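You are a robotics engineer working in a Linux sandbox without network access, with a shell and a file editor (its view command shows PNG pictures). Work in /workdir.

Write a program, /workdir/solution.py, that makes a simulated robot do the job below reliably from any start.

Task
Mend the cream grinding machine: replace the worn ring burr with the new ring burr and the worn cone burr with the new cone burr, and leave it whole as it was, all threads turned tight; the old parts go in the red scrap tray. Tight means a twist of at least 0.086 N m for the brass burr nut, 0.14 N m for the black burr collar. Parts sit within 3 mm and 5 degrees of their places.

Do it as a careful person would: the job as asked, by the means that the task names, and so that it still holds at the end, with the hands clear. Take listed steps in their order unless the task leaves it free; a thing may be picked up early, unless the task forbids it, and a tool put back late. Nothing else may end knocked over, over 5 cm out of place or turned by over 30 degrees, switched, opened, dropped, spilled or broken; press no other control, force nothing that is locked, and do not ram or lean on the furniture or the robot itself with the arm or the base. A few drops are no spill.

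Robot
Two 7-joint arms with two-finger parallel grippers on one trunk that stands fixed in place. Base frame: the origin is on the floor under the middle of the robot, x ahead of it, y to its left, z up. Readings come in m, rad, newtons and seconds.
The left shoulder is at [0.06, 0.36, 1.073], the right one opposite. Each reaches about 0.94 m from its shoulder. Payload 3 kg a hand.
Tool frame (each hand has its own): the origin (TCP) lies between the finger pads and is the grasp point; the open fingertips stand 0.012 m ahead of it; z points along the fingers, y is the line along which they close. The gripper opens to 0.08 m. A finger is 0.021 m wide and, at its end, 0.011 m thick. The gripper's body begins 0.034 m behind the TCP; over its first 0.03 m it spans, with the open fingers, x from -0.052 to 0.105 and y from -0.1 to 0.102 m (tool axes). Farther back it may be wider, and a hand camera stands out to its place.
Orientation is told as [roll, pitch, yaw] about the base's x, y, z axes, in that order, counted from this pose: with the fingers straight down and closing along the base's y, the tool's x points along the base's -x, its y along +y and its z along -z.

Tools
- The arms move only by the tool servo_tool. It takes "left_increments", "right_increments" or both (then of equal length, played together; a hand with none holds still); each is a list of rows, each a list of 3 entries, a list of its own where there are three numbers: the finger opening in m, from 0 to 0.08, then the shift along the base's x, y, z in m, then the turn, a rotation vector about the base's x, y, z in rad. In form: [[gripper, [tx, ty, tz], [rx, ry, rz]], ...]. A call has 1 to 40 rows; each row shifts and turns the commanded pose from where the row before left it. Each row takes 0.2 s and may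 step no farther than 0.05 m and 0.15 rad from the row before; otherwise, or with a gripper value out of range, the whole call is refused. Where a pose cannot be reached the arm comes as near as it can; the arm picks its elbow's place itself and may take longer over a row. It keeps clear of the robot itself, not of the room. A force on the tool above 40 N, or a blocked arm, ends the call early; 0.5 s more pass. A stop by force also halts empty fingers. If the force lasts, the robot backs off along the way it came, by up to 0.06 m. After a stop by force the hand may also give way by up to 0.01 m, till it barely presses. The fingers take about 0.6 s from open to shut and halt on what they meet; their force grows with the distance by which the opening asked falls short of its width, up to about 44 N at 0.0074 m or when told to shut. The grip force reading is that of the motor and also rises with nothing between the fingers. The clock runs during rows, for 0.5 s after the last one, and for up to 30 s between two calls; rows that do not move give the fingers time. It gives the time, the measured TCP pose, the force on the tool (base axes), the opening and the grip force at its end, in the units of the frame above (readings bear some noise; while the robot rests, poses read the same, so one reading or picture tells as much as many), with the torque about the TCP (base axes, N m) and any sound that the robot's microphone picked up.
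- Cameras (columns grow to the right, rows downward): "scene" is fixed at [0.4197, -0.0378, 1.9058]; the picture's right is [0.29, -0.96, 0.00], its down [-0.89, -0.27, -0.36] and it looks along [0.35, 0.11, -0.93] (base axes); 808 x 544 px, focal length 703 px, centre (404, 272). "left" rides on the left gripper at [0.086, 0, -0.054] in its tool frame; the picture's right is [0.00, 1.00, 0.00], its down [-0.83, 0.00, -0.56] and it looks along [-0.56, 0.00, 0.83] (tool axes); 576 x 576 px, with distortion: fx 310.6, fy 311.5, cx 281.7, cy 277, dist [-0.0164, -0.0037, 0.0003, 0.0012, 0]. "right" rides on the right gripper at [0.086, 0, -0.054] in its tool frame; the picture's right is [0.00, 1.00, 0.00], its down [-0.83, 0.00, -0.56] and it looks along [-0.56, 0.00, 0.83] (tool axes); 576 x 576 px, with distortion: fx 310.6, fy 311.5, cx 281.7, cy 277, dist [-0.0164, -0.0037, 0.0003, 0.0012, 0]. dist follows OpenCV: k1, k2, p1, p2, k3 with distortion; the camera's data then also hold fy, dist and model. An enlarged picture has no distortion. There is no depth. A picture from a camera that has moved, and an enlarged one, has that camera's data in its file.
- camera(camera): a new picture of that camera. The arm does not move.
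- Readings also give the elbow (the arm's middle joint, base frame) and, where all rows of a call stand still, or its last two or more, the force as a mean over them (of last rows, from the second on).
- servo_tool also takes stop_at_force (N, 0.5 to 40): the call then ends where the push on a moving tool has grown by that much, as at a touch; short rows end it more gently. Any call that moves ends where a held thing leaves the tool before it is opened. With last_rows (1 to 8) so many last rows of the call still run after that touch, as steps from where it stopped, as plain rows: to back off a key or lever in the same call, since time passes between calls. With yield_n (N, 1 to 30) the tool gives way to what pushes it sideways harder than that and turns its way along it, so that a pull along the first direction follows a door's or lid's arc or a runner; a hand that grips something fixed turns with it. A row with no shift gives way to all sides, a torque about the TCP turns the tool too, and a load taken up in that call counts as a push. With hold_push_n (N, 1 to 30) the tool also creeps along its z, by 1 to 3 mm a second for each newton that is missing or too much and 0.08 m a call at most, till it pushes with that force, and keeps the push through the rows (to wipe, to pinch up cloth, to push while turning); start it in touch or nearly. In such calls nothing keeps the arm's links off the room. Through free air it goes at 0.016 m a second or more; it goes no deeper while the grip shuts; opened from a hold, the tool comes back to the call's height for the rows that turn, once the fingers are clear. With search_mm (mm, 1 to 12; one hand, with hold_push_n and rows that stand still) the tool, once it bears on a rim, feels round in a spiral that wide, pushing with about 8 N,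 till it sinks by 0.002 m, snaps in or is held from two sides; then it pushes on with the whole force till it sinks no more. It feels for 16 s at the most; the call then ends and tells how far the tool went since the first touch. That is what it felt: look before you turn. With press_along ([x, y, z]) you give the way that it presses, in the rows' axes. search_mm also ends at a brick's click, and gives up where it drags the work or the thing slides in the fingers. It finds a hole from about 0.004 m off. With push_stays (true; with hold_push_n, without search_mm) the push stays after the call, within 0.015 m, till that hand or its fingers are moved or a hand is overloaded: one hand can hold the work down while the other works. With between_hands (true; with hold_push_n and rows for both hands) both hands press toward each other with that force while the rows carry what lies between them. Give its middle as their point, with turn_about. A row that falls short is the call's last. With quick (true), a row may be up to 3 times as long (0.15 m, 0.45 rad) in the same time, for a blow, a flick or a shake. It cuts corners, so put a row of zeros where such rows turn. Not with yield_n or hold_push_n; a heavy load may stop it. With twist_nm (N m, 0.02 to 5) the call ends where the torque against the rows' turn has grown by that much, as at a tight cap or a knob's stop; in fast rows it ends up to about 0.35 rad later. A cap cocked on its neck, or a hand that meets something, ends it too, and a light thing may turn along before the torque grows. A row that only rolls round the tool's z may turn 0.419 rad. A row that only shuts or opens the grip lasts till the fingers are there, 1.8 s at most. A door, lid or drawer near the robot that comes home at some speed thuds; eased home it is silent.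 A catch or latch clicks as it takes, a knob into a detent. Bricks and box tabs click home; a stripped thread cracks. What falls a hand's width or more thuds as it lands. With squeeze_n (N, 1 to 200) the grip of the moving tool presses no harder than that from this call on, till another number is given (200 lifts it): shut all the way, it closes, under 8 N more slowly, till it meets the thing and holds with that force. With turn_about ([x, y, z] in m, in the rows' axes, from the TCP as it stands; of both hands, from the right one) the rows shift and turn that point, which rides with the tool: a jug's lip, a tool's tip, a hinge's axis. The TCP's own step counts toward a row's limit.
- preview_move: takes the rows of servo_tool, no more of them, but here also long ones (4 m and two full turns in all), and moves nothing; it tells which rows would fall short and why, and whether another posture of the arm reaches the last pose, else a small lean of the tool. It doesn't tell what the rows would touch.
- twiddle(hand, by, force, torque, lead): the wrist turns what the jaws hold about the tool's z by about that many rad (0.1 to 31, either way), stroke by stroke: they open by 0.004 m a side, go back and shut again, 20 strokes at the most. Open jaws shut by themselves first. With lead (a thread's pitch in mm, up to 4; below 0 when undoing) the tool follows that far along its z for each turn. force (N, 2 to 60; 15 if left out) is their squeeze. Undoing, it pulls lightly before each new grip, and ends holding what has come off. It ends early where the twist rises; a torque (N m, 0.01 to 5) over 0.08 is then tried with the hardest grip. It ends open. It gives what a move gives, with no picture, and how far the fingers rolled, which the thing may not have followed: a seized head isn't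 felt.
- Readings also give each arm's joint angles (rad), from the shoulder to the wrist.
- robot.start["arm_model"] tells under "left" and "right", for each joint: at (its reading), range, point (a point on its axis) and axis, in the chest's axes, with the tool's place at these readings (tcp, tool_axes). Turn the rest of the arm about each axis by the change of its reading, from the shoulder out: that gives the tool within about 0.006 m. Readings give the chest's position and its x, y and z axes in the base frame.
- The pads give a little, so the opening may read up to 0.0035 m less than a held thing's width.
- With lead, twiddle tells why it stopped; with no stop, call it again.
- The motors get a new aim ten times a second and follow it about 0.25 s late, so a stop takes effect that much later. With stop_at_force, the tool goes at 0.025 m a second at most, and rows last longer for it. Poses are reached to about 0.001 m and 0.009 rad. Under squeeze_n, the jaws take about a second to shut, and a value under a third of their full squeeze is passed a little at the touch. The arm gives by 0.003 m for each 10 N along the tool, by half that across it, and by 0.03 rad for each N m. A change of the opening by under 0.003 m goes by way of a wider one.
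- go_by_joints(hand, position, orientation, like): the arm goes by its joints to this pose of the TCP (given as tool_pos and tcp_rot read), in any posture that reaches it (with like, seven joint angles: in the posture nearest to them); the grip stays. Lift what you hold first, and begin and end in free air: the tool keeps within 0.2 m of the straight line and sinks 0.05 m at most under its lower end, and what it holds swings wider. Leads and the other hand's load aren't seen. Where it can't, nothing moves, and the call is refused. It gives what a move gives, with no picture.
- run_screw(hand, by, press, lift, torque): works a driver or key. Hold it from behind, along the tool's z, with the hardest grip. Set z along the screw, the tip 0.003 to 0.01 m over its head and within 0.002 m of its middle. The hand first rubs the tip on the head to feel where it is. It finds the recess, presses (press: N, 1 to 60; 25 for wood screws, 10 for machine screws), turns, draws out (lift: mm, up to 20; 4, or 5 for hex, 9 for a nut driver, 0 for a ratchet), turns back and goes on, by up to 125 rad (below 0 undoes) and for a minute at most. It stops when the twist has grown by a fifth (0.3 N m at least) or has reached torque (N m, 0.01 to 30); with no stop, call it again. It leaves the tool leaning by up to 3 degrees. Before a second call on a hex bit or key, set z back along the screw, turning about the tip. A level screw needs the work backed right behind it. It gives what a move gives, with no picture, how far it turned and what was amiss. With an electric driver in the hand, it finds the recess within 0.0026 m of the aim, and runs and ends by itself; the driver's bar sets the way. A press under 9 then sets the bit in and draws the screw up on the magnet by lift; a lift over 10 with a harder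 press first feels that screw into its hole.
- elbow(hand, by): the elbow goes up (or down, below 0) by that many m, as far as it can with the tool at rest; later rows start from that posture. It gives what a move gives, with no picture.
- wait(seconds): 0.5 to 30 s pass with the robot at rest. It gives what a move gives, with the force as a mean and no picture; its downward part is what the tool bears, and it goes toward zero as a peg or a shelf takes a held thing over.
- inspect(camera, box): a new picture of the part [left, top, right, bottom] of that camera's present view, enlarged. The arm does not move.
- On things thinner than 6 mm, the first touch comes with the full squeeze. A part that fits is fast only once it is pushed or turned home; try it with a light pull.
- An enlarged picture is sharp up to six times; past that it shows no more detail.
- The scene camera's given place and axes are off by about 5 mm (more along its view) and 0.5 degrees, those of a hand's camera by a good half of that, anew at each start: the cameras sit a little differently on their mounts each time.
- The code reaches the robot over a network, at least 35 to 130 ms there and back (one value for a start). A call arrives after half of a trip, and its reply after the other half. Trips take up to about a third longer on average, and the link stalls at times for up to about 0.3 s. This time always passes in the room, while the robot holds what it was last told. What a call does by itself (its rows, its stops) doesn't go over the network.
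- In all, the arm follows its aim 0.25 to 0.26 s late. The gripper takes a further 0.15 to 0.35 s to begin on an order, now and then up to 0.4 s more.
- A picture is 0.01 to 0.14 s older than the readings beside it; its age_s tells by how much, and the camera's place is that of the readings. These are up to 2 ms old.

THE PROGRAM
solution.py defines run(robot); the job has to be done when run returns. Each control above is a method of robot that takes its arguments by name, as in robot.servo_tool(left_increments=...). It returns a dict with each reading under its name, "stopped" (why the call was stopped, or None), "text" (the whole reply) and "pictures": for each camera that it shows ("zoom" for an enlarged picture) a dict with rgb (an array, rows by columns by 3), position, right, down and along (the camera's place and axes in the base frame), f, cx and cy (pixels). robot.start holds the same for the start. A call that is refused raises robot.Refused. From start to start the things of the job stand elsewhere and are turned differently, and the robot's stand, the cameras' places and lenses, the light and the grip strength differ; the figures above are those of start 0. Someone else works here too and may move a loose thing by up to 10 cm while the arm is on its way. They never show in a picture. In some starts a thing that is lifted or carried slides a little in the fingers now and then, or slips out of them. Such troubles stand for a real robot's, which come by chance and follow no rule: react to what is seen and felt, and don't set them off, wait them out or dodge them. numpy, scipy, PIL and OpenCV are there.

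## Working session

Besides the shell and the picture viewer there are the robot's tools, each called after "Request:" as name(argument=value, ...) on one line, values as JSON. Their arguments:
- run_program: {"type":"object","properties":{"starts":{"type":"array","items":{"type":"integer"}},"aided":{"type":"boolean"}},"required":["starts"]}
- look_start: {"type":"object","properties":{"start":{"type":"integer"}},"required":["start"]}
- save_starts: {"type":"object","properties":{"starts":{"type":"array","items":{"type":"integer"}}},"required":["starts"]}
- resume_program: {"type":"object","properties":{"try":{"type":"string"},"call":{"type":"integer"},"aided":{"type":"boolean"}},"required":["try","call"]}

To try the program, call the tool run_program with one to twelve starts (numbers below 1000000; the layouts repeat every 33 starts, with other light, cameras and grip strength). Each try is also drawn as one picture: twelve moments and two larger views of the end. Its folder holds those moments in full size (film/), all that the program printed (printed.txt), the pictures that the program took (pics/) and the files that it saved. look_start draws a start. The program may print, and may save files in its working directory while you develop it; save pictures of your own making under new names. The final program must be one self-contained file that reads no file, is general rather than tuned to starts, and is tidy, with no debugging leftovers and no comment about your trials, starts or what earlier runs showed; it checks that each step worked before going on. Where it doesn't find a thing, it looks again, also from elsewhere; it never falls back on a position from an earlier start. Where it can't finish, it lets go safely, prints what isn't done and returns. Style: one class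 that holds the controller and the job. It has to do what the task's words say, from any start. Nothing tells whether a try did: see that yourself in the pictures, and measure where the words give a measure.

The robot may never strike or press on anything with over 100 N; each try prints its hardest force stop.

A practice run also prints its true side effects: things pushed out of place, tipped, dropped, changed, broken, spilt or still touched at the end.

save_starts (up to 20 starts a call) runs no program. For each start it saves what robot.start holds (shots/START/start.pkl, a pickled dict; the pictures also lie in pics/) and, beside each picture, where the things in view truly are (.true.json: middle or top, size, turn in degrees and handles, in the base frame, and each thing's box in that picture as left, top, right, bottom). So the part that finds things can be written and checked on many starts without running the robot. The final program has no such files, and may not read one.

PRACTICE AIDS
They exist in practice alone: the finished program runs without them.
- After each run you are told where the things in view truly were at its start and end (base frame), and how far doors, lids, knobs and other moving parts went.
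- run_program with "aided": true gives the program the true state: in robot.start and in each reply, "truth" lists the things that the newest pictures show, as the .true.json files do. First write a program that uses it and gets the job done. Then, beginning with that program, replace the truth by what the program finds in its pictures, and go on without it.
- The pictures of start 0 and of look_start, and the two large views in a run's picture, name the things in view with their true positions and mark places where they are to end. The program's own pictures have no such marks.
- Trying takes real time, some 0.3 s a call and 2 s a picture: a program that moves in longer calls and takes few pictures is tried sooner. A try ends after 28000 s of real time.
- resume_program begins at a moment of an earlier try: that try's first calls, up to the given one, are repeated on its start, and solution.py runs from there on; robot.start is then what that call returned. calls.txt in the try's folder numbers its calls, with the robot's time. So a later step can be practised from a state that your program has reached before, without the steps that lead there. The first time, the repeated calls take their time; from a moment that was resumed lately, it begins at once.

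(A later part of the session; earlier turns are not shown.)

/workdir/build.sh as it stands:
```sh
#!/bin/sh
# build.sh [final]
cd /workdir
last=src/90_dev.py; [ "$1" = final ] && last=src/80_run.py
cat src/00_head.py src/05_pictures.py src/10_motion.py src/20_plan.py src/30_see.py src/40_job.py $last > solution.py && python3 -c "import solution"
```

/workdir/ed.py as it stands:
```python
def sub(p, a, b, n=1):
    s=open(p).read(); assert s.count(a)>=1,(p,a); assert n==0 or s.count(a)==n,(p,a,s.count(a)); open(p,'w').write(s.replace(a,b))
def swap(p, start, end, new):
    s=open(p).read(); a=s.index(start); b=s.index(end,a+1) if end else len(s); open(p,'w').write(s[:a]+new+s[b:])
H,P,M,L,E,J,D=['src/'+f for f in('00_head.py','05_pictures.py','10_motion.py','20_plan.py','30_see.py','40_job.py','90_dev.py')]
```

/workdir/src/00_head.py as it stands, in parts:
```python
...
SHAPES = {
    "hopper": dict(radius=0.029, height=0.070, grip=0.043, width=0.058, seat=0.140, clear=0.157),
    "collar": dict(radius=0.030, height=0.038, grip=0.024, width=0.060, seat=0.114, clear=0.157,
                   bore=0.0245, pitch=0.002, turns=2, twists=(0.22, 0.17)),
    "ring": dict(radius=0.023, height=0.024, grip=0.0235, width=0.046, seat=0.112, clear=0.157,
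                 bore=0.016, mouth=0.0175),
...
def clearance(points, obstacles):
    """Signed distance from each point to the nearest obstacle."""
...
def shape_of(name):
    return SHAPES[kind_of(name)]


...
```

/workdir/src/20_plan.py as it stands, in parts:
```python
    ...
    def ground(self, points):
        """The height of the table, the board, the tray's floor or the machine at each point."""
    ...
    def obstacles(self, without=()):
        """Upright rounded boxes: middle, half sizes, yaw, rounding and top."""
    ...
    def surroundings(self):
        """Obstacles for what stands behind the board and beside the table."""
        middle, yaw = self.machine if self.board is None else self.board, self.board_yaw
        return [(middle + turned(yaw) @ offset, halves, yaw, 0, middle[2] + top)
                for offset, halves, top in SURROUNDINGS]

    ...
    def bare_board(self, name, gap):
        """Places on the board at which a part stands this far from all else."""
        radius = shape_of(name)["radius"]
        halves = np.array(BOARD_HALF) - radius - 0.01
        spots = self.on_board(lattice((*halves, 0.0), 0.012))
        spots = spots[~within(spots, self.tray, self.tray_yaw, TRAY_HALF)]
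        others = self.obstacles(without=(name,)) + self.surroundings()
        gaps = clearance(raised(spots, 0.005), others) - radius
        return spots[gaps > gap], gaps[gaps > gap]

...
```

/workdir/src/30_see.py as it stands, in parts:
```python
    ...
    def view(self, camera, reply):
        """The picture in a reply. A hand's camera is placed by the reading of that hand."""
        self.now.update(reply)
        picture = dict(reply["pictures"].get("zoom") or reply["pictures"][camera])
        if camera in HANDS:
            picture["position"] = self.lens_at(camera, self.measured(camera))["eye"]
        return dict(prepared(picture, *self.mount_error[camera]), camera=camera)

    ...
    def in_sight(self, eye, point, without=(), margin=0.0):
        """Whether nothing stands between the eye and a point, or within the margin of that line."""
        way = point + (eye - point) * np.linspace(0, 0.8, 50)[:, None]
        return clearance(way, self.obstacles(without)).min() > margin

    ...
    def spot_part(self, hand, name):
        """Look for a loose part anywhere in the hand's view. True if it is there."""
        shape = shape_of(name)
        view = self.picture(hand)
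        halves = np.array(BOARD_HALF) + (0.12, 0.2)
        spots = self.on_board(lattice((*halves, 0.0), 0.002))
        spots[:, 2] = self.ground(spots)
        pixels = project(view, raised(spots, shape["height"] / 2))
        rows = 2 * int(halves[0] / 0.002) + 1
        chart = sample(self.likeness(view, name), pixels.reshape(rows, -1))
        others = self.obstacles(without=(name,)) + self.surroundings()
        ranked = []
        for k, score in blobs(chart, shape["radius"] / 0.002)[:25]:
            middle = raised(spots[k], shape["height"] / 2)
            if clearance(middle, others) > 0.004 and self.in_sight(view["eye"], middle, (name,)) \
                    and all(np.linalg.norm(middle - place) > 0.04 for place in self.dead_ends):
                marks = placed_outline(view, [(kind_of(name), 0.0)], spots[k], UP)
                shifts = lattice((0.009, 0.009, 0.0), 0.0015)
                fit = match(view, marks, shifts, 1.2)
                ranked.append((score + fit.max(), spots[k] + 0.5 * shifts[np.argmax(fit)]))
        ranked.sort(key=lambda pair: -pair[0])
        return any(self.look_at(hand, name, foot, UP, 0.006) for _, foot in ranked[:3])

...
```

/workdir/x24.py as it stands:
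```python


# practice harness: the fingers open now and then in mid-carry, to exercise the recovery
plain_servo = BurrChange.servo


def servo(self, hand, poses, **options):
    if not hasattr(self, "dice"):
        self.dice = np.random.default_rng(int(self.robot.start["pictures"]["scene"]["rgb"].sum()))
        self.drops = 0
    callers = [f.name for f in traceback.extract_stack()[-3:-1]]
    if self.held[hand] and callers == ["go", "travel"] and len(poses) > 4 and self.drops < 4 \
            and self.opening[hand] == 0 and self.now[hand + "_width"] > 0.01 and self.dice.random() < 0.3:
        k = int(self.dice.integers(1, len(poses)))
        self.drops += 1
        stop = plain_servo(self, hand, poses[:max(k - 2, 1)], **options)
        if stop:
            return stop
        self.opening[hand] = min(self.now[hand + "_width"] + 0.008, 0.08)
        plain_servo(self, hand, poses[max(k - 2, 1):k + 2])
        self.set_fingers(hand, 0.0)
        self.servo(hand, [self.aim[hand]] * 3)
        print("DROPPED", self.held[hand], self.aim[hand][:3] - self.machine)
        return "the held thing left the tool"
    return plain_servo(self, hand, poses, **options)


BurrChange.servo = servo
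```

```bash
cd /workdir && cat > /tmp/e.py <<'EOF'
from ed import *
sub(E,'''        spots[:, 2] = self.ground(spots)
        pixels =''','''        spots[:, 2] = self.ground(spots)
        if "hopper" in self.loose and self.loose["hopper"][1][2] > 0.99:  # it may lie on the lid
            lid, hopper = self.loose["hopper"][0], SHAPES["hopper"]
            over = np.linalg.norm((spots - lid)[:, :2], axis=1) < hopper["radius"]
            spots[over, 2] = lid[2] + hopper["height"]
        pixels =''')
sub(E,'''        others = self.obstacles(without=(name,)) + self.surroundings()
        ranked = []''','''        hollow = [other for other in self.loose if shape_of(other).get("bore", 0) > shape["radius"]]
        others = self.obstacles(without=(name, *hollow)) + self.surroundings()
        ranked = []''')
sub(E,'''            if clearance(middle, others) > 0.004 and self.in_sight(view["eye"], middle, (name,)) \\
''','''            if clearance(middle, others) > 0.004 \\
                    and self.in_sight(view["eye"], middle, (name, *hollow)) \\
''')
EOF
python3 /tmp/e.py; cat src/05_pictures.py | sed -n 300,352p; cat src/90_dev.py
```

```text
    """Indices and scores of the round patches of this radius (in cells), the best first."""
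    means = []
    for size in (int(radius), int(1.8 * radius)):
        disc = cv2.getStructuringElement(cv2.MORPH_ELLIPSE, (2 * size + 1,) * 2).astype(np.float32)
        means.append(cv2.filter2D(likeness, -1, disc / disc.sum()))
    score = 1.9 * means[0] - 2.0 * means[1]
    peaks = (score == cv2.dilate(score, np.ones((2 * int(radius) + 1,) * 2))) & (score > 0.03)
    return sorted(zip(np.flatnonzero(peaks), score[peaks]), key=lambda pair: -pair[1])


def mount_error(sightings):
    """From several sightings (view, point) of one point: the point, and what is amiss with the
    camera's place and axes."""
    first = sightings[0][1]
    slopes, misses = [np.diag(1 / np.repeat([0.05, 0.003, 0.007], 3))], [np.zeros(9)]
    for view, point in sightings:
        seen = view["axes"] @ (point - view["eye"])
        ray = seen / np.linalg.norm(seen)
        weight = (np.eye(3) - 0.7 * np.outer(ray, ray)) / (0.0006 * np.linalg.norm(seen))
        slopes.append(weight @ np.hstack([view["axes"], -np.eye(3), np.cross(np.eye(3), seen).T]))
        misses.append(weight @ view["axes"] @ (point - first))
    found = np.linalg.lstsq(np.vstack(slopes), np.concatenate(misses), rcond=None)[0]
    return first + found[:3], found[3:6], found[6:]


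class BurrChange:
    """Drives the robot through the job."""

    def __init__(self, robot):
        self.robot = robot
        self.now = dict(robot.start)
        chest = np.array(self.now["chest position"])
        self.shoulder = {h: chest + self.now["arm_model"][h]["point"][0] for h in HANDS}
        self.lens = {camera: prepared(picture) for camera, picture in self.now["pictures"].items()}
        self.mount_error = {camera: (np.zeros(3), np.zeros(3)) for camera in self.lens}
        self.board_tint = {}
        self.aim = {h: self.measured(h) for h in HANDS}
        self.mount = {h: ((self.lens[h]["eye"] - self.aim[h][:3]) @ tool_axes(self.aim[h]),
                          self.lens[h]["axes"] @ tool_axes(self.aim[h])) for h in HANDS}
        self.rest = {}  # where each hand waits while the other works
        self.opening = {h: 0.08 for h in HANDS}
        self.held = {h: None for h in HANDS}
        self.slanted = {h: False for h in HANDS}  # whether the grip is not square to the part
        self.in_hand = {}  # foot and axis of the held part, in the tool frame
        self.machine = self.board = self.tray = None
        self.machine_yaw = self.board_yaw = self.tray_yaw = self.hopper_yaw = 0.0
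        self.fitted = list(OLD_BUILD)
        self.perched = {}  # foot of a part that is on the shaft but not home or not tight
        self.loose = {}  # foot and axis of the parts that lie about
        self.blocked = []  # points at which something unforeseen was felt
        self.failed_poses = {h: [] for h in HANDS}
        self.dead_ends = []  # places at which a part seemed to be, but no hand can get at it



import base64, pickle, json, sys, traceback, builtins, time


class Spy:
    """Development only: logs every call."""
    def __init__(self, robot):
        self.r, self.start, self.Refused, self.job, self.n, self.pics = robot, robot.start, robot.Refused, None, 0, 0
        self.log = open("log.txt", "w")
        self.cpu = time.process_time()

    def say(self, *a):
        self.log.write(" ".join(str(x) for x in a) + "\n")
        self.log.flush()

    def __getattr__(self, method):
        def call(**k):
            spent = time.process_time() - self.cpu
            r = getattr(self.r, method)(**k)
            self.cpu = time.process_time()
            self.n += 1
            job = self.job
            frames = [f for f in traceback.extract_stack()[:-1] if f.name not in ("run", "<module>", "servo", "travel", "<genexpr>", "<listcomp>", "wrapped")]
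            names = [f.name for f in frames]
            where = ">".join(names[names.index("bring") + 1:] if "bring" in names else names[-3:])
            cpu = f" cpu{spent:.1f}" if spent > 1.5 else ""
            if r.get("pictures"):
                job.now.update(r)
                for cam, p in r["pictures"].items():
                    h = k.get("camera")
                    meta = {a: (b.tolist() if hasattr(b, "tolist") else b) for a, b in p.items() if a != "rgb"}
                    rec = dict(k=self.pics, call=self.n, tag=where, hand=h, kind=cam, meta=meta, truth=r.get("truth"),
                               pose=job.measured(h).tolist() if h != "scene" else None, width=job.now.get(str(h) + "_width"),
                               build=list(job.fitted), held=dict(job.held), mount=np.array(job.mount_error[h]).tolist(),
                               machine=None if job.machine is None else job.machine.tolist(), tint=job.board_tint[h].tolist() if h in job.board_tint else None)
                    state = {a: b for a, b in job.__dict__.items() if a not in ("robot", "now", "lens") and not callable(b)}
                    state["lens"] = {c: dict(v, rgb=v["rgb"].shape, edges={}) for c, v in job.lens.items()}
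                    rec["state"] = base64.b64encode(pickle.dumps(state)).decode()
                    with open("index.jsonl", "a") as f:
                        f.write(json.dumps(rec) + "\n")
                    self.pics += 1
                    self.truth = r.get("truth") or []
                    self.say(f"  #{self.n} PIC {self.pics - 1} {h} {cam} {where}{cpu}")
            elif method == "servo_tool":
                h = "left" if "left_increments" in k else "right"
                rows = k[h + "_increments"]
                goal = job.aim[h][:3] + np.sum([x[1] for x in rows], 0)
                opts = {a: b for a, b in k.items() if "increments" not in a}
                extra = [l for l in r["text"].split("\n") if not l.startswith(("time", "left_", "right_", "chest", "left joints", "right joints", "stops so far"))]
                err = np.round((np.array(r[h + "_tool_pos"]) - goal) * 1000, 1).tolist()
                self.say(f"  #{self.n} {r['time']} {where} {h[0]} n{len(rows)} p{r[h + '_tool_pos']} e{err} r{r[h + '_tcp_rot']} F{r.get(h + '_mean force') or r[h + '_ft_force']} T{r[h + '_torque'][2]} E{np.round(r[h + '_elbow'], 2).tolist()} w{r[h + '_width']} g{r[h + '_grasp_force']} {opts or ''} {' | '.join(e[:260] for e in extra)}{cpu}")
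            else:
                h = k["hand"]
                self.say(f"  #{self.n} {r['time']} {method} {k} p{r[h + '_tool_pos']} aim{job.aim[h][:3]} E{job.now[h + '_elbow']} -> {r[h + '_elbow']}", [l for l in r["text"].split("\n") if not l.startswith(("time", "left_", "right_", "chest", "left joints", "right joints", "stops so far"))])
            return r
        return call


STATE = None


def run(robot):
    global print, locate, fit_flat
    spy = Spy(robot)
    if STATE is None:
        job = BurrChange(spy)
    else:
        job = object.__new__(BurrChange)
        job.__dict__.update(pickle.loads(base64.b64decode(STATE)), robot=spy, now=dict(robot.start))
        for v in job.lens.values():
            v["rgb"] = np.zeros(v["rgb"], np.uint8)
    spy.job = job
    np.set_printoptions(precision=4, suppress=True, linewidth=200)

    def print(*a):
        builtins.print(*a)
        spy.say("SAY", *a)
    plain = locate

    def locate(view, pieces, foot, axis, spread, hiding=()):
        found = plain(view, pieces, foot, axis, spread, hiding)
        if sys._getframe(1).f_code.co_name != "<listcomp>" and not (sys._getframe(1).f_code.co_name == "locate_any_way_up" and spread[1] == 0.003):
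            true = [(t["name"], t["centre"], t["foot_top_z"][0], t["tilt"]) for t in getattr(spy, "truth", []) if "foot_top_z" in t and pieces[-1][0] in t["name"] and "lid" not in t["name"] and np.hypot(*(t["centre"][:2] - found[0][:2])) < 0.05]
            spy.say("      locate", [p[0] for p in pieces], spread, "foot", found[0], "moved", np.round((found[0] - foot) * 1000, 1), "lean", round(np.degrees(lean_of(found[1])), 1), "seen", round(found[2], 2), true or "")
        return found

    flat = fit_flat

    def fit_flat(*a):
        found = flat(*a)
        spy.say("      fit_flat", found[0], np.round(found[1:], 3))
        return found

    def trace(name):
        inner = getattr(job, name)

        def wrapped(*a, **k):
            if name in ("bring", "fit", "pick", "drag", "lift_off", "search", "set_down"):
                spy.say("BEGIN", name, *a)
            out = inner(*a, **k)
            if name not in ("bring", "fit", "pick", "drag", "lift_off", "set_down"):
                spy.say("    ->", name, [x for x in a if isinstance(x, str)], out, *([job.machine, job.machine_yaw, job.board, job.board_yaw, job.tray, job.tray_yaw, job.loose, job.mount_error] if name == "survey" else [round(job.machine_yaw, 3)] if name == "place_machine" else []))
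            return out
        setattr(job, name, wrapped)
    for name in "bring fit pick drag lift_off search set_down look_at spot_part spot_tray has_colour find_on_machine survey calibrate place_machine".split():
        trace(name)
    try:
        job.run()
    except Exception:
        print(traceback.format_exc())
```

```bash
cd /workdir && sh build.sh && cat x24.py >> solution.py && python3 -c "import solution" && ls runs | tail -3
```

```text
026_start344
026_start346
026_start348
```

Request:
run_program(starts=[330,335,337,341,344,346,348,350,351,353,355,357], aided=true)

```text
start 330: the program ran to its end; ended at 903 s after 545 calls; force stops 0; side effects: none; picture: runs/027_start330/film.png
truly, at the start (base frame, m): new cone burr middle [0.655, 0.193, 0.764], turned -126.0 degrees; new ring burr middle [0.823, 0.285, 0.764], turned -32.0 degrees; bean hopper middle [0.763, 0.06, 0.923], turned -90.0 degrees; black burr collar middle [0.763, 0.06, 0.885], turned -90.0 degrees; walnut hopper lid middle [0.763, 0.06, 0.955], turned -90.0 degrees; scrap top [0.858, -0.185, 0.756], turned -90.0 degrees
truly, at the end (base frame, m): bean hopper middle [0.763, 0.059, 0.923], turned -88.0 degrees; black burr collar middle [0.763, 0.06, 0.885], turned 113.0 degrees; walnut hopper lid middle [0.763, 0.059, 0.955], turned -88.0 degrees; worn ring burr middle [0.854, -0.225, 0.768], turned -119.0 degrees; worn cone burr middle [0.85, -0.158, 0.768], turned -164.0 degrees; scrap top [0.858, -0.185, 0.756], turned -90.0 degrees
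DROPPED worn ring [-0.0761 -0.1559  0.1336]
the worn ring slipped out of the left hand
DROPPED worn cone [ 0.0838 -0.2175  0.085 ]
the worn cone slipped out of the right hand
the worn cone slipped out of the right hand
the nut holds against a twist of 0.11 N m or more
DROPPED new ring [0.0528 0.1967 0.1851]
the new ring slipped out of the left hand
the collar holds against a twist of 0.17 N m or more
the machine is mended

start 335: the program ran to its end; ended at 903 s after 502 calls; force stops 0; side effects: sg ring worn was dropped, not set down; picture: runs/027_start335/film.png
truly, at the start (base frame, m): new cone burr middle [0.759, 0.021, 0.764], turned -59.0 degrees; new ring burr middle [0.813, 0.113, 0.764], turned -168.0 degrees; bean hopper middle [0.713, -0.09, 0.923], turned -90.0 degrees; black burr collar middle [0.713, -0.09, 0.885], turned -90.0 degrees; walnut hopper lid middle [0.713, -0.09, 0.955], turned -90.0 degrees; scrap top [0.808, -0.335, 0.756], turned -90.0 degrees; cream grinding machine middle [0.695, -0.09, 0.826], turned -90.0 degrees
truly, at the end (base frame, m): bean hopper middle [0.713, -0.09, 0.923], turned -134.0 degrees; black burr collar middle [0.712, -0.09, 0.885], turned 77.0 degrees; walnut hopper lid middle [0.713, -0.09, 0.955], turned -134.0 degrees; worn ring burr middle [0.807, -0.299, 0.768], turned -4.0 degrees; worn cone burr middle [0.808, -0.362, 0.768], turned -27.0 degrees; scrap top [0.808, -0.335, 0.756], turned -90.0 degrees
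DROPPED hopper [-0.0544 -0.12    0.233 ]
the hopper slipped out of the right hand
DROPPED collar [-0.064   0.1679  0.0641]
the collar slipped out of the right hand
DROPPED worn ring [ 0.0755 -0.1673  0.1975]
the worn ring slipped out of the right hand
DROPPED worn ring [ 0.0945 -0.2093  0.1012]
the worn ring slipped out of the right hand
the nut holds against a twist of 0.11 N m or more
the collar holds against a twist of 0.17 N m or more
the machine is mended

start 337: the program ran to its end; ended at 912 s after 514 calls; force stops 0; side effects: sg cone worn was dropped, not set down; picture: runs/027_start337/film.png
truly, at the start (base frame, m): new cone burr middle [0.7, 0.257, 0.764], turned -103.0 degrees; new ring burr middle [0.836, 0.172, 0.764], turned -38.0 degrees; bean hopper middle [0.713, 0.01, 0.923], turned -90.0 degrees; black burr collar middle [0.713, 0.01, 0.885], turned -90.0 degrees; walnut hopper lid middle [0.713, 0.01, 0.955], turned -90.0 degrees; scrap top [0.808, -0.235, 0.756], turned -90.0 degrees
truly, at the end (base frame, m): bean hopper middle [0.713, 0.01, 0.923], turned -91.0 degrees; black burr collar middle [0.713, 0.01, 0.885], turned 63.0 degrees; walnut hopper lid middle [0.713, 0.01, 0.955], turned -91.0 degrees; worn ring burr middle [0.81, -0.208, 0.768], turned -23.0 degrees; worn cone burr middle [0.775, -0.199, 0.769], turned 2.0 degrees; scrap top [0.807, -0.235, 0.756], turned -90.0 degrees
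DROPPED worn ring [ 0.0577 -0.1684  0.1976]
the worn ring slipped out of the right hand
DROPPED nut [-0.1116 -0.3122  0.1257]
the nut slipped out of the right hand
DROPPED worn cone [ 0.0962 -0.272   0.2   ]
the worn cone slipped out of the right hand
the nut holds against a twist of 0.11 N m or more
DROPPED new ring [0.1231 0.1621 0.1939]
the new ring slipped out of the left hand
the collar holds against a twist of 0.17 N m or more
the machine is mended

start 341: the program ran to its end; ended at 1169 s after 588 calls; force stops 0; side effects: none; picture: runs/027_start341/film.png
truly, at the start (base frame, m): new cone burr middle [0.596, 0.075, 0.764], turned 108.0 degrees; new ring burr middle [0.688, 0.149, 0.764], turned 8.0 degrees; bean hopper middle [0.713, -0.09, 0.923], turned -90.0 degrees; black burr collar middle [0.713, -0.09, 0.885], turned -90.0 degrees; walnut hopper lid middle [0.713, -0.09, 0.955], turned -90.0 degrees; scrap top [0.808, -0.335, 0.756], turned -90.0 degrees
truly, at the end (base frame, m): new cone burr middle [0.713, -0.09, 0.879], turned 107.0 degrees; new ring burr middle [0.688, 0.149, 0.764], turned 8.0 degrees; bean hopper middle [0.637, -0.258, 0.783], turned -86.0 degrees; brass burr nut middle [0.712, -0.09, 0.899], turned 49.0 degrees; black burr collar middle [0.812, 0.147, 0.771], turned -143.0 degrees; walnut hopper lid middle [0.637, -0.258, 0.815], turned -86.0 degrees; worn ring burr middle [0.809, -0.301, 0.768], turned 157.0 degrees; worn cone burr middle [0.809, -0.363, 0.768], turned -27.0 degrees; scrap top [0.808, -0.335, 0.756], turned -90.0 degrees
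DROPPED collar [-0.0091  0.0784  0.2041]
the collar slipped out of the right hand
DROPPED new cone [-0.1149  0.1681  0.1328]
the new cone slipped out of the left hand
the nut holds against a twist of 0.11 N m or more
the new ring slipped out of the left hand
stopped: the new ring did not get to the machine
not done: the new ring to the machine, the collar to the machine, the hopper to the machine

start 344: the program ran to its end; ended at 917 s after 514 calls; force stops 0; side effects: none; picture: runs/027_start344/film.png
truly, at the start (base frame, m): new cone burr middle [0.629, 0.177, 0.764], turned -151.0 degrees; new ring burr middle [0.844, 0.131, 0.764], turned 36.0 degrees; bean hopper middle [0.713, 0.01, 0.923], turned -90.0 degrees; black burr collar middle [0.713, 0.01, 0.885], turned -90.0 degrees; walnut hopper lid middle [0.713, 0.01, 0.955], turned -90.0 degrees; scrap top [0.808, -0.235, 0.756], turned -90.0 degrees; cream grinding machine middle [0.695, 0.009, 0.826], turned -90.0 degrees
truly, at the end (base frame, m): bean hopper middle [0.713, 0.01, 0.923], turned -92.0 degrees; black burr collar middle [0.713, 0.01, 0.885], turned 114.0 degrees; walnut hopper lid middle [0.713, 0.01, 0.955], turned -92.0 degrees; worn ring burr middle [0.808, -0.274, 0.768], turned 152.0 degrees; worn cone burr middle [0.808, -0.207, 0.768], turned -37.0 degrees; scrap top [0.808, -0.235, 0.756], turned -90.0 degrees
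DROPPED hopper [-0.0641 -0.168   0.233 ]
the hopper slipped out of the right hand
DROPPED collar [-0.088  -0.3     0.0757]
the collar slipped out of the right hand
DROPPED worn ring [ 0.0948 -0.2804  0.0676]
the worn ring slipped out of the right hand
DROPPED nut [ 0.0921 -0.1197  0.0548]
the nut slipped out of the right hand
the nut holds against a twist of 0.11 N m or more
the collar holds against a twist of 0.17 N m or more
the machine is mended

start 346: the program ran to its end; ended at 1083 s after 592 calls; force stops 0; side effects: sg cone worn was dropped, not set down; picture: runs/027_start346/film.png
truly, at the start (base frame, m): new cone burr middle [0.61, 0.107, 0.764], turned -24.0 degrees; new ring burr middle [0.695, 0.246, 0.764], turned 72.0 degrees; bean hopper middle [0.713, 0.01, 0.923], turned -90.0 degrees; black burr collar middle [0.713, 0.01, 0.885], turned -90.0 degrees; walnut hopper lid middle [0.713, 0.01, 0.955], turned -90.0 degrees; scrap top [0.808, -0.235, 0.756], turned -90.0 degrees
truly, at the end (base frame, m): bean hopper middle [0.713, 0.009, 0.923], turned -90.0 degrees; black burr collar middle [0.713, 0.01, 0.885], turned 114.0 degrees; walnut hopper lid middle [0.713, 0.009, 0.955], turned -90.0 degrees; worn ring burr middle [0.806, -0.271, 0.768], turned 180.0 degrees; worn cone burr middle [0.81, -0.209, 0.768], turned 103.0 degrees; scrap top [0.808, -0.235, 0.756], turned -90.0 degrees
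DROPPED collar [-0.0629 -0.3003  0.0641]
the collar slipped out of the right hand
DROPPED worn ring [ 0.0561 -0.1687  0.1975]
the worn ring slipped out of the right hand
DROPPED nut [-0.009   0.0158  0.1848]
the nut slipped out of the right hand
DROPPED worn cone [ 0.0951 -0.2179  0.0937]
the worn cone slipped out of the right hand
the nut holds against a twist of 0.11 N m or more
the collar holds against a twist of 0.17 N m or more
the machine is mended

start 348: the program ran to its end; ended at 1101 s after 578 calls; force stops 0; side effects: none; picture: runs/027_start348/film.png
truly, at the start (base frame, m): new cone burr middle [0.76, 0.257, 0.764], turned 20.0 degrees; new ring burr middle [0.721, 0.153, 0.764], turned 50.0 degrees; bean hopper middle [0.763, 0.01, 0.923], turned -90.0 degrees; black burr collar middle [0.763, 0.01, 0.885], turned -90.0 degrees; walnut hopper lid middle [0.763, 0.01, 0.955], turned -90.0 degrees; scrap top [0.858, -0.235, 0.756], turned -90.0 degrees
truly, at the end (base frame, m): bean hopper middle [0.763, 0.01, 0.923], turned -87.0 degrees; black burr collar middle [0.763, 0.01, 0.885], turned -169.0 degrees; walnut hopper lid middle [0.763, 0.01, 0.955], turned -87.0 degrees; worn ring burr middle [0.859, -0.263, 0.768], turned -18.0 degrees; worn cone burr middle [0.839, -0.208, 0.768], turned -104.0 degrees; scrap top [0.859, -0.236, 0.756], turned -90.0 degrees
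DROPPED hopper [-0.0652 -0.2034  0.233 ]
the hopper slipped out of the right hand
DROPPED collar [0.0667 0.1812 0.2041]
the collar slipped out of the left hand
DROPPED worn ring [ 0.0268 -0.0864  0.2002]
the worn ring slipped out of the right hand
DROPPED worn ring [ 0.09   -0.2773  0.0784]
the worn ring slipped out of the right hand
the nut holds against a twist of 0.11 N m or more
the collar holds against a twist of 0.17 N m or more
the machine is mended

start 350: the program ran to its end; ended at 1004 s after 581 calls; force stops 0; side effects: none; picture: runs/027_start350/film.png
truly, at the start (base frame, m): new cone burr middle [0.831, 0.117, 0.764], turned 149.0 degrees; new ring burr middle [0.733, 0.107, 0.764], turned 89.0 degrees; bean hopper middle [0.713, -0.04, 0.923], turned -90.0 degrees; black burr collar middle [0.713, -0.04, 0.885], turned -90.0 degrees; walnut hopper lid middle [0.713, -0.04, 0.955], turned -90.0 degrees; scrap top [0.808, -0.285, 0.756], turned -90.0 degrees
truly, at the end (base frame, m): bean hopper middle [0.713, -0.04, 0.923], turned -93.0 degrees; black burr collar middle [0.713, -0.04, 0.885], turned 148.0 degrees; walnut hopper lid middle [0.713, -0.04, 0.955], turned -94.0 degrees; worn ring burr middle [0.803, -0.322, 0.779], turned 179.0 degrees; worn cone burr middle [0.809, -0.258, 0.768], turned -23.0 degrees; scrap top [0.808, -0.285, 0.756], turned -90.0 degrees
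DROPPED hopper [-0.0638 -0.1681  0.233 ]
the hopper slipped out of the right hand
DROPPED worn ring [ 0.0384 -0.1117  0.1975]
the worn ring slipped out of the right hand
DROPPED new cone [0.1053 0.2276 0.1043]
the new cone slipped out of the left hand
DROPPED new cone [0.     0.     0.1947]
the new cone slipped out of the left hand
the nut holds against a twist of 0.11 N m or more
the collar holds against a twist of 0.17 N m or more
the machine is mended

start 351: the program ran to its end; ended at 285 s after 148 calls; force stops 0; side effects: sg hopper on the floor; sg lid on the floor; picture: runs/027_start351/film.png
truly, at the start (base frame, m): new cone burr middle [0.587, 0.06, 0.764], turned -82.0 degrees; new ring burr middle [0.819, 0.008, 0.764], turned -33.0 degrees; bean hopper middle [0.713, 0.01, 0.923], turned -90.0 degrees; black burr collar middle [0.713, 0.01, 0.885], turned -90.0 degrees; walnut hopper lid middle [0.713, 0.01, 0.955], turned -90.0 degrees; scrap top [0.808, -0.235, 0.756], turned -90.0 degrees
truly, at the end (base frame, m): new cone burr middle [0.587, 0.06, 0.764], turned -82.0 degrees; new ring burr middle [0.819, 0.008, 0.764], turned -33.0 degrees; brass burr nut middle [0.713, 0.01, 0.899], turned -90.0 degrees; black burr collar middle [0.713, 0.01, 0.885], turned -90.0 degrees; worn ring burr middle [0.713, 0.01, 0.876], turned -90.0 degrees; worn cone burr middle [0.713, 0.01, 0.879], turned -90.0 degrees; scrap top [0.808, -0.235, 0.756], turned -90.0 degrees
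DROPPED hopper [-0.0214 -0.056   0.233 ]
the hopper slipped out of the right hand
stopped: the hopper is nowhere to be seen within reach
not done: the worn ring to the tray, the worn cone to the tray, the new cone to the machine, the new ring to the machine, the hopper to the machine

start 353: the program ran to its end; ended at 853 s after 487 calls; force stops 0; side effects: none; picture: runs/027_start353/film.png
truly, at the start (base frame, m): new cone burr middle [0.79, 0.233, 0.764], turned 124.0 degrees; new ring burr middle [0.791, 0.127, 0.764], turned 58.0 degrees; bean hopper middle [0.763, 0.01, 0.923], turned -90.0 degrees; black burr collar middle [0.763, 0.01, 0.885], turned -90.0 degrees; walnut hopper lid middle [0.763, 0.01, 0.955], turned -90.0 degrees; scrap top [0.858, -0.235, 0.756], turned -90.0 degrees; cream grinding machine middle [0.745, 0.01, 0.826], turned -90.0 degrees
truly, at the end (base frame, m): bean hopper middle [0.764, 0.01, 0.923], turned -90.0 degrees; black burr collar middle [0.763, 0.01, 0.885], turned 59.0 degrees; walnut hopper lid middle [0.764, 0.01, 0.955], turned -90.0 degrees; worn ring burr middle [0.857, -0.276, 0.768], turned -53.0 degrees; worn cone burr middle [0.841, -0.209, 0.768], turned -60.0 degrees; scrap top [0.858, -0.235, 0.756], turned -90.0 degrees
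DROPPED collar [-0.0544 -0.2552  0.2041]
the collar slipped out of the right hand
DROPPED nut [-0.0641  0.18    0.1848]
the nut slipped out of the left hand
the nut holds against a twist of 0.11 N m or more
the collar holds against a twist of 0.17 N m or more
DROPPED hopper [-0.0445 -0.0724  0.2273]
the hopper slipped out of the right hand
the machine is mended

start 355: the program ran to its end; ended at 981 s after 574 calls; force stops 0; side effects: sg ring worn on the floor; sg cone worn broken; picture: runs/027_start355/film.png
truly, at the start (base frame, m): new cone burr middle [0.608, 0.222, 0.764], turned 82.0 degrees; new ring burr middle [0.807, 0.173, 0.764], turned -14.0 degrees; bean hopper middle [0.713, 0.06, 0.923], turned -90.0 degrees; black burr collar middle [0.713, 0.06, 0.885], turned -90.0 degrees; walnut hopper lid middle [0.713, 0.06, 0.955], turned -90.0 degrees; scrap top [0.808, -0.185, 0.756], turned -90.0 degrees
truly, at the end (base frame, m): bean hopper middle [0.713, 0.06, 0.923], turned -91.0 degrees; black burr collar middle [0.713, 0.06, 0.885], turned 114.0 degrees; walnut hopper lid middle [0.713, 0.06, 0.955], turned -91.0 degrees; worn ring burr middle [0.31, -0.012, 0.012], turned -100.0 degrees; worn cone burr middle [-2.752, -5.6, -60.012], turned -27.0 degrees; scrap top [0.296, 0.2, 0.004], turned 7.0 degrees
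DROPPED collar [-0.0644 -0.2998  0.1225]
the collar slipped out of the right hand
DROPPED nut [ 0.0466 -0.0826  0.1848]
the nut slipped out of the right hand
DROPPED nut [-0.1122  0.1681  0.1386]
the nut slipped out of the right hand
DROPPED nut [-0.065   0.0961  0.1715]
the nut slipped out of the left hand
the nut holds against a twist of 0.11 N m or more
the collar holds against a twist of 0.17 N m or more
stopped: the scrap tray is nowhere to be seen
the machine is mended

start 357: the program ran to its end; ended at 1116 s after 608 calls; force stops 0; side effects: sg cone worn was dropped, not set down; picture: runs/027_start357/film.png
truly, at the start (base frame, m): new cone burr middle [0.665, 0.114, 0.764], turned 45.0 degrees; new ring burr middle [0.636, 0.254, 0.764], turned -81.0 degrees; bean hopper middle [0.713, 0.01, 0.923], turned -90.0 degrees; black burr collar middle [0.713, 0.01, 0.885], turned -90.0 degrees; walnut hopper lid middle [0.713, 0.01, 0.955], turned -90.0 degrees; scrap top [0.808, -0.235, 0.756], turned -90.0 degrees
truly, at the end (base frame, m): new cone burr middle [0.713, 0.01, 0.879], turned 38.0 degrees; new ring burr middle [0.675, 0.098, 0.775], turned 159.0 degrees; bean hopper middle [0.649, -0.157, 0.783], turned -84.0 degrees; brass burr nut middle [0.713, 0.01, 0.899], turned 94.0 degrees; black burr collar middle [0.625, -0.289, 0.771], turned -80.0 degrees; walnut hopper lid middle [0.649, -0.157, 0.815], turned -84.0 degrees; worn ring burr middle [0.811, -0.27, 0.768], turned 40.0 degrees; worn cone burr middle [0.809, -0.209, 0.768], turned -37.0 degrees; scrap top [0.808, -0.235, 0.756], turned -90.0 degrees
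DROPPED worn ring [ 0.0575 -0.1681  0.1975]
the worn ring slipped out of the right hand
DROPPED worn cone [ 0.0959 -0.2174  0.1409]
the worn cone slipped out of the right hand
the nut holds against a twist of 0.11 N m or more
DROPPED new ring [ 0.     -0.      0.1992]
the new ring slipped out of the left hand
stopped: the new ring did not get to the machine
not done: the new ring to the machine, the collar to the machine, the hopper to the machine
```

```bash
cd /workdir; cat lg.sh c.sh; grep -n "SAY\|BEGIN\|spot_tray" runs/027_start355/log.txt | cut -c1-150 | tail -60
```

```text
#!/bin/bash
# lg.sh run-glob  from-pattern  nlines  [all]
f=$(ls -d runs/$1 | tail -1)/log.txt
if [ -n "$4" ]; then grep -m1 -A100000 -- "$2" $f; else grep -m1 -A100000 -- "$2" $f | grep -v "^  #[0-9]* [0-9.]* "; fi | sed "s/(0\.[0-9]*, 0\.[0-9]*, 0\.[0-9]*) foot/foot/; s/close_up//; s/ burr//g" | head -$3 | cut -c1-${W:-230}
#!/bin/bash
# c.sh run first last : compact log lines between two call numbers
f=$(ls -d runs/$1 | tail -1)/log.txt
awk -v a=$2 -v b=$3 '/^  #/{n=substr($1,2)+0} n>=a && n<=b' $f | sed -E "s/(fetch|put_down|lift_off|fit|set_down|pick|find)>([a-z_]+>[a-z_])/\2/; s/(fetch|put_down|lift_off|fit|set_down|pick|find)>([a-z_]+>[a-z_])/\2/; s/>set_fingers//; s/>close_up//; s/; the commanded pose is now the measured one//; s/the force on the tool changed by as much as was asked/F/; s/the torque grew by the amount asked/T/; s/stopped in row/row/; s/ \((left|right) hand\)//; s/\{.*\} //; s/, /,/g; s/\(0\.[0-9]*,0\.[0-9]*,0\.[0-9]*\) foot/foot/; s/ burr//g; s/^ +//" | cut -c1-${W:-200}
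169:SAY the collar slipped out of the right hand
171:BEGIN search collar [ 0.649  -0.2399  0.7523]
181:BEGIN bring worn ring tray
182:BEGIN lift_off right worn ring
198:BEGIN set_down right worn ring [ 0.8075 -0.1483  0.7799  0.      0.      1.5373]
212:BEGIN bring nut board
213:BEGIN lift_off right nut
278:BEGIN set_down right nut [ 0.7813 -0.0597  0.7672  0.      0.      1.899 ]
284:SAY DROPPED nut [ 0.0466 -0.0826  0.1848]
285:SAY the nut slipped out of the right hand
287:BEGIN search nut [ 0.7608 -0.0219  0.7523]
297:BEGIN bring worn cone tray
298:BEGIN lift_off right worn cone
312:BEGIN set_down right worn cone [ 0.8053 -0.2113  0.7823  0.      0.      1.4583]
328:BEGIN bring new cone machine
335:BEGIN pick left new cone
351:BEGIN fit left new cone
370:BEGIN bring nut machine
377:BEGIN pick right nut
411:    -> spot_tray [] True
412:BEGIN search new ring [0.8076 0.1739 0.7519]
421:BEGIN search hopper [ 0.6356 -0.1066  0.7524]
430:BEGIN search collar [ 0.6494 -0.2373  0.7519]
438:BEGIN search worn ring [ 0.8074 -0.1476  0.7565]
446:BEGIN search nut [ 0.7461 -0.181   0.7525]
454:BEGIN search worn cone [ 0.8051 -0.2123  0.7564]
467:BEGIN pick right nut
483:BEGIN fit right nut
484:BEGIN set_down right nut [0.6013 0.2286 0.7738 0.     0.2049 2.8177]
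490:SAY DROPPED nut [-0.1122  0.1681  0.1386]
491:SAY the nut slipped out of the right hand
493:BEGIN search nut [0.5995 0.2272 0.7523]
509:BEGIN pick left nut
526:BEGIN fit left nut
531:SAY DROPPED nut [-0.065   0.0961  0.1715]
532:SAY the nut slipped out of the left hand
534:BEGIN search nut [0.6494 0.1597 0.7523]
551:BEGIN pick left nut
569:BEGIN fit left nut
636:SAY the nut holds against a twist of 0.11 N m or more
644:BEGIN bring new ring machine
650:BEGIN pick left new ring
665:BEGIN fit left new ring
681:BEGIN bring collar machine
688:BEGIN pick right collar
704:BEGIN fit right collar
755:SAY the collar holds against a twist of 0.17 N m or more
763:BEGIN bring hopper machine
769:BEGIN pick right hopper
784:BEGIN fit right hopper
817:    -> spot_tray [] False
823:    -> spot_tray [] False
829:    -> spot_tray [] False
835:    -> spot_tray [] False
838:    -> spot_tray [] False
842:    -> spot_tray [] False
847:    -> spot_tray [] False
852:    -> spot_tray [] False
853:SAY stopped: the scrap tray is nowhere to be seen
856:SAY the machine is mended
```

View /workdir/runs/027_start355/film.png

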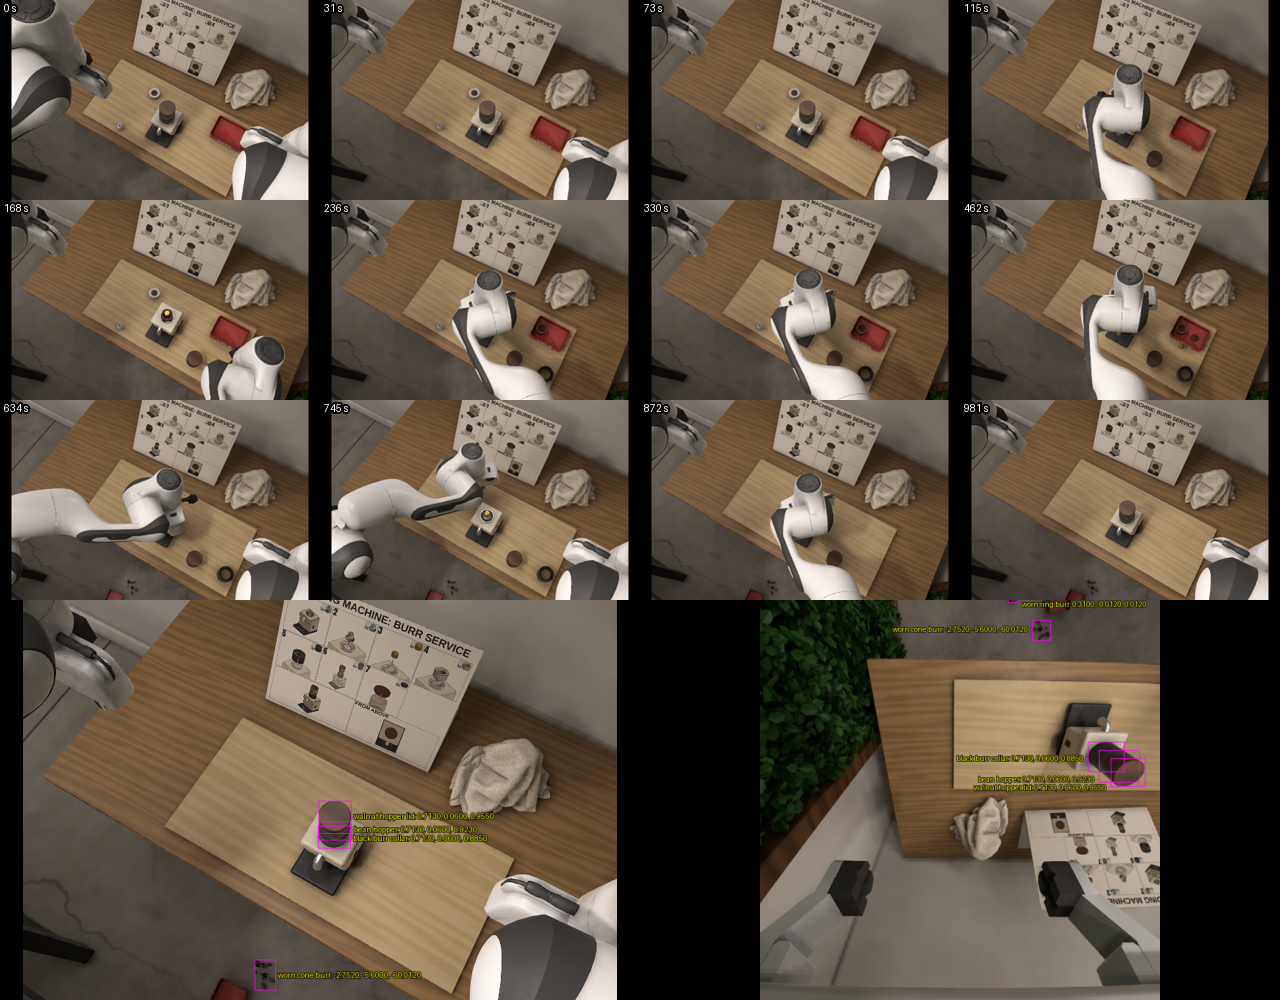

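```bash
cd /workdir && sed -n 377,394p runs/027_start355/log.txt | cut -c1-260; echo ....; sed -n 467,492p runs/027_start355/log.txt | sed -E "s/(fetch|put_down|lift_off|fit|set_down|pick|find)>([a-z_]+>[a-z_])/\2/" | cut -c1-260
```

```text
BEGIN pick right nut
  #252 444.5 move>fetch>pick>approach>set_fingers r n1 p[0.7102, 0.0611, 0.9462] e[-3.4, 0.7, 2.9] r[0.007, 0.0, 0.562] F[-0.2, -0.41, 0.0] T-0.04 E[0.3, -0.17, 1.2] w0.0497 g0.2  
  #253 447.2 move>fetch>pick>approach>go r n10 p[0.7434, -0.1808, 0.8305] e[-2.5, -0.5, 2.6] r[0.007, -0.101, 1.501] F[0.13, 0.03, -0.83] T-0.01 E[0.33, -0.28, 1.24] w0.0497 g0.1  
  #254 PIC 44 right zoom move>fetch>pick>approach>look_at>close_up
      locate ['nut'] (0.004, 0.002, 0.05) foot [ 0.7462 -0.1806  0.7523] moved [ 0.3 -0.3 -0.1] lean 0.8 seen 0.93 [('brass burr nut', [0.746, -0.181, 0.76], 0.752, 0)]
    -> has_colour ['nut'] True
      locate ['nut'] (0.002, 0.0005, 0.001) foot [ 0.7462 -0.181   0.7524] moved [-0.  -0.4  0.1] lean 0.0 seen 0.91 [('brass burr nut', [0.746, -0.181, 0.76], 0.752, 0)]
    -> look_at ['right', 'nut'] True
  #255 449.3 move>fetch>pick>close_on>feel_down>home_in r n3 p[0.7438, -0.1817, 0.8305] e[-2.4, -0.7, 2.6] r[0.007, -0.099, 1.501] F[0.39, -0.37, -0.02] T0.0 E[0.33, -0.28, 1.24] w0.0401 g0.0  
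  #256 450.3 move>fetch>pick>close_on>feel_down>home_in>trim r n2 p[0.7456, -0.1809, 0.829] e[-2.4, -0.5, 3.2] r[0.0, -0.105, 1.519] F[0.3, -0.4, 0.2] T0.0 E[0.33, -0.28, 1.24] w0.0401 g0.0  
  #257 451.3 move>fetch>pick>close_on>feel_down>home_in>trim r n2 p[0.7456, -0.1811, 0.8279] e[-2.8, -0.7, 2.8] r[-0.005, -0.098, 1.52] F[-0.2, -0.3, -0.4] T0.01 E[0.33, -0.27, 1.24] w0.0401 g0.0  
  #258 453.7 move>fetch>pick>close_on>feel_down>feel r n9 p[0.7465, -0.1809, 0.7874] e[-1.9, -0.5, 3.1] r[-0.005, -0.098, 1.52] F[-0.2, 0.5, 0.5] T-0.01 E[0.34, -0.27, 1.21] w0.0401 g0.2 {'stop_at_force': 4.0} 
  #259 455.4 move>fetch>pick>close_on>feel_down>feel r n4 p[0.7472, -0.1808, 0.7688] e[-1.2, -0.4, 3.9] r[-0.005, -0.098, 1.52] F[-0.4, -0.4, -0.1] T0.03 E[0.34, -0.27, 1.2] w0.0401 g0.1 {'stop_at_force': 4.0} stopped in row 4 (right hand): the force on the to
  #260 457.3 move>fetch>pick>close_on>back_up r n7 p[0.7466, -0.1814, 0.8302] e[-1.8, -1.0, 1.4] r[-0.005, -0.098, 1.52] F[0.18, 0.03, 0.02] T0.02 E[0.33, -0.27, 1.24] w0.0401 g0.1  
  #261 PIC 45 right zoom move>find>look_at>close_up
      locate ['nut'] (0.004, 0.002, 0.05) foot [ 0.7461 -0.1808  0.7524] moved [-0.1  0.2 -0. ] lean 0.7 seen 0.93 [('brass burr nut', [0.746, -0.181, 0.76], 0.752, 0)]
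    -> has_colour ['nut'] True
      locate ['nut'] (0.002, 0.0005, 0.001) foot [ 0.7461 -0.181   0.7525] moved [ 0.  -0.3  0.2] lean 0.0 seen 0.88 [('brass burr nut', [0.746, -0.181, 0.76], 0.752, 0)]
....
BEGIN pick right nut
  #290 500.5 move>pick>approach>set_fingers r n1 p[0.712, 0.059, 0.9415] e[-1.3, -1.3, -1.8] r[0.0, -0.002, 0.564] F[0.0, -0.02, -0.07] T-0.02 E[0.3, -0.18, 1.2] w0.0502 g0.1  
  #291 505.5 move>pick>approach>go r n19 p[0.7427, -0.1816, 0.8345] e[-3.1, -1.1, 0.5] r[0.202, 0.201, -1.656] F[0.17, 0.18, -0.3] T0.02 E[0.29, -0.2, 1.24] w0.0502 g0.1  
  #292 PIC 57 right zoom move>pick>approach>look_at>close_up
      locate ['nut'] (0.004, 0.002, 0.05) foot [ 0.746  -0.1808  0.7524] moved [ 0.2 -0.4  0. ] lean 0.0 seen 0.88 [('brass burr nut', [0.746, -0.181, 0.76], 0.752, 0)]
    -> has_colour ['nut'] True
      locate ['nut'] (0.002, 0.0005, 0.001) foot [ 0.746  -0.1808  0.7524] moved [ 0. -0.  0.] lean 0.0 seen 0.88 [('brass burr nut', [0.746, -0.181, 0.76], 0.752, 0)]
    -> look_at ['right', 'nut'] True
  #293 507.7 move>pick>close_on>feel_down>home_in r n3 p[0.7427, -0.1817, 0.8346] e[-3.3, -0.9, 0.6] r[0.201, 0.201, -1.656] F[-0.17, 0.31, -0.1] T0.0 E[0.29, -0.2, 1.24] w0.0399 g0.1  
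  #294 508.6 move>pick>close_on>feel_down>home_in>trim r n2 p[0.7466, -0.1811, 0.8338] e[-2.1, -1.0, 0.2] r[0.201, 0.201, -1.647] F[0.6, -1.0, -1.3] T-0.01 E[0.29, -0.21, 1.24] w0.0399 g0.1  
  #295 511.0 move>pick>close_on>feel_down>feel r n9 p[0.7467, -0.181, 0.7921] e[-2.0, -0.9, -0.9] r[0.201, 0.201, -1.647] F[0.0, 0.6, 0.8] T0.03 E[0.31, -0.2, 1.22] w0.0399 g0.0 {'stop_at_force': 4.0} 
  #296 512.0 move>pick>close_on>feel_down>trim r n2 p[0.7467, -0.1803, 0.7936] e[-1.4, -0.3, -0.3] r[0.201, 0.201, -1.647] F[0.3, 0.7, 0.2] T0.02 E[0.31, -0.2, 1.21] w0.0399 g0.0  
  #297 513.0 move>pick>close_on>feel_down>trim r n2 p[0.7461, -0.181, 0.7936] e[-1.6, -0.7, 0.0] r[0.201, 0.201, -1.639] F[-0.3, 0.5, 0.6] T-0.02 E[0.31, -0.2, 1.22] w0.0399 g0.1  
  #298 514.3 move>pick>close_on>feel_down>feel r n4 p[0.7463, -0.181, 0.7732] e[-1.4, -0.7, -0.8] r[0.201, 0.201, -1.639] F[0.1, 1.1, 0.7] T-0.01 E[0.31, -0.2, 1.21] w0.0399 g0.0 {'stop_at_force': 4.0} 
  #299 519.9 move>pick>close_on>grip>set_fingers r n1 p[0.7463, -0.1812, 0.7743] e[-1.4, -0.9, 0.3] r[0.199, 0.201, -1.641] F[0.77, -0.19, 2.33] T-0.01 E[0.31, -0.2, 1.21] w0.023 g23.2 {'squeeze_n': 30} 
  #300 521.3 move>fetch>pick r n4 p[0.746, -0.1806, 0.8022] e[-1.7, -0.3, -1.8] r[0.192, 0.201, -1.64] F[0.2, 0.3, -3.1] T-0.01 E[0.3, -0.21, 1.22] w0.023 g22.4  
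BEGIN fit right nut
BEGIN set_down right nut [0.6013 0.2286 0.7738 0.     0.2049 2.8177]
  #301 533.5 move>set_down>go r n36 p[0.6004, 0.2286, 0.9222] e[-0.9, 0.0, -1.8] r[-0.007, 0.201, 2.806] F[-0.3, 0.6, -3.2] T0.03 E[0.26, -0.13, 1.19] w0.0232 g23.5   cpu4.5
  #302 534.3 move>set_down>go r n1 p[0.5996, 0.228, 0.9118] e[-1.7, -0.6, -1.2] r[-0.007, 0.201, 2.805] F[-0.3, -0.4, -3.0] T-0.02 E[0.26, -0.12, 1.18] w0.0232 g23.2  
  #303 535.8 move>set_down>go r n2 p[0.5996, 0.2272, 0.8908] e[-1.7, -1.4, -0.2] r[0.0, 0.206, 2.805] F[1.4, -0.1, -0.1] T-0.03 E[0.26, -0.12, 1.17] w0.0311 g0.1  heard: thud, thud
  #304 536.9 move>set_down>go>set_fingers r n1 p[0.5996, 0.2272, 0.8908] e[-1.7, -1.4, -0.2] r[0.0, 0.206, 2.805] F[-0.11, 0.2, -0.2] T-0.01 E[0.26, -0.12, 1.17] w0.0001 g17.7  heard: crash, thud
  #305 538.1 move>set_down>go r n3 p[0.5995, 0.2272, 0.8908] e[-1.8, -1.4, -0.2] r[0.0, 0.206, 2.805] F[-0.07, -0.01, 0.14] T0.01 E[0.26, -0.12, 1.17] w0.0001 g17.4  
SAY DROPPED nut [-0.1122  0.1681  0.1386]
SAY the nut slipped out of the right hand
  #306 539.3 move>release>set_fingers r n1 p[0.5995, 0.2272, 0.8907] e[-1.8, -1.4, -0.3] r[0.0, 0.206, 2.805] F[-0.27, -0.04, -0.15] T0.02 E[0.26, -0.12, 1.17] w0.0121 g0.1  
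```

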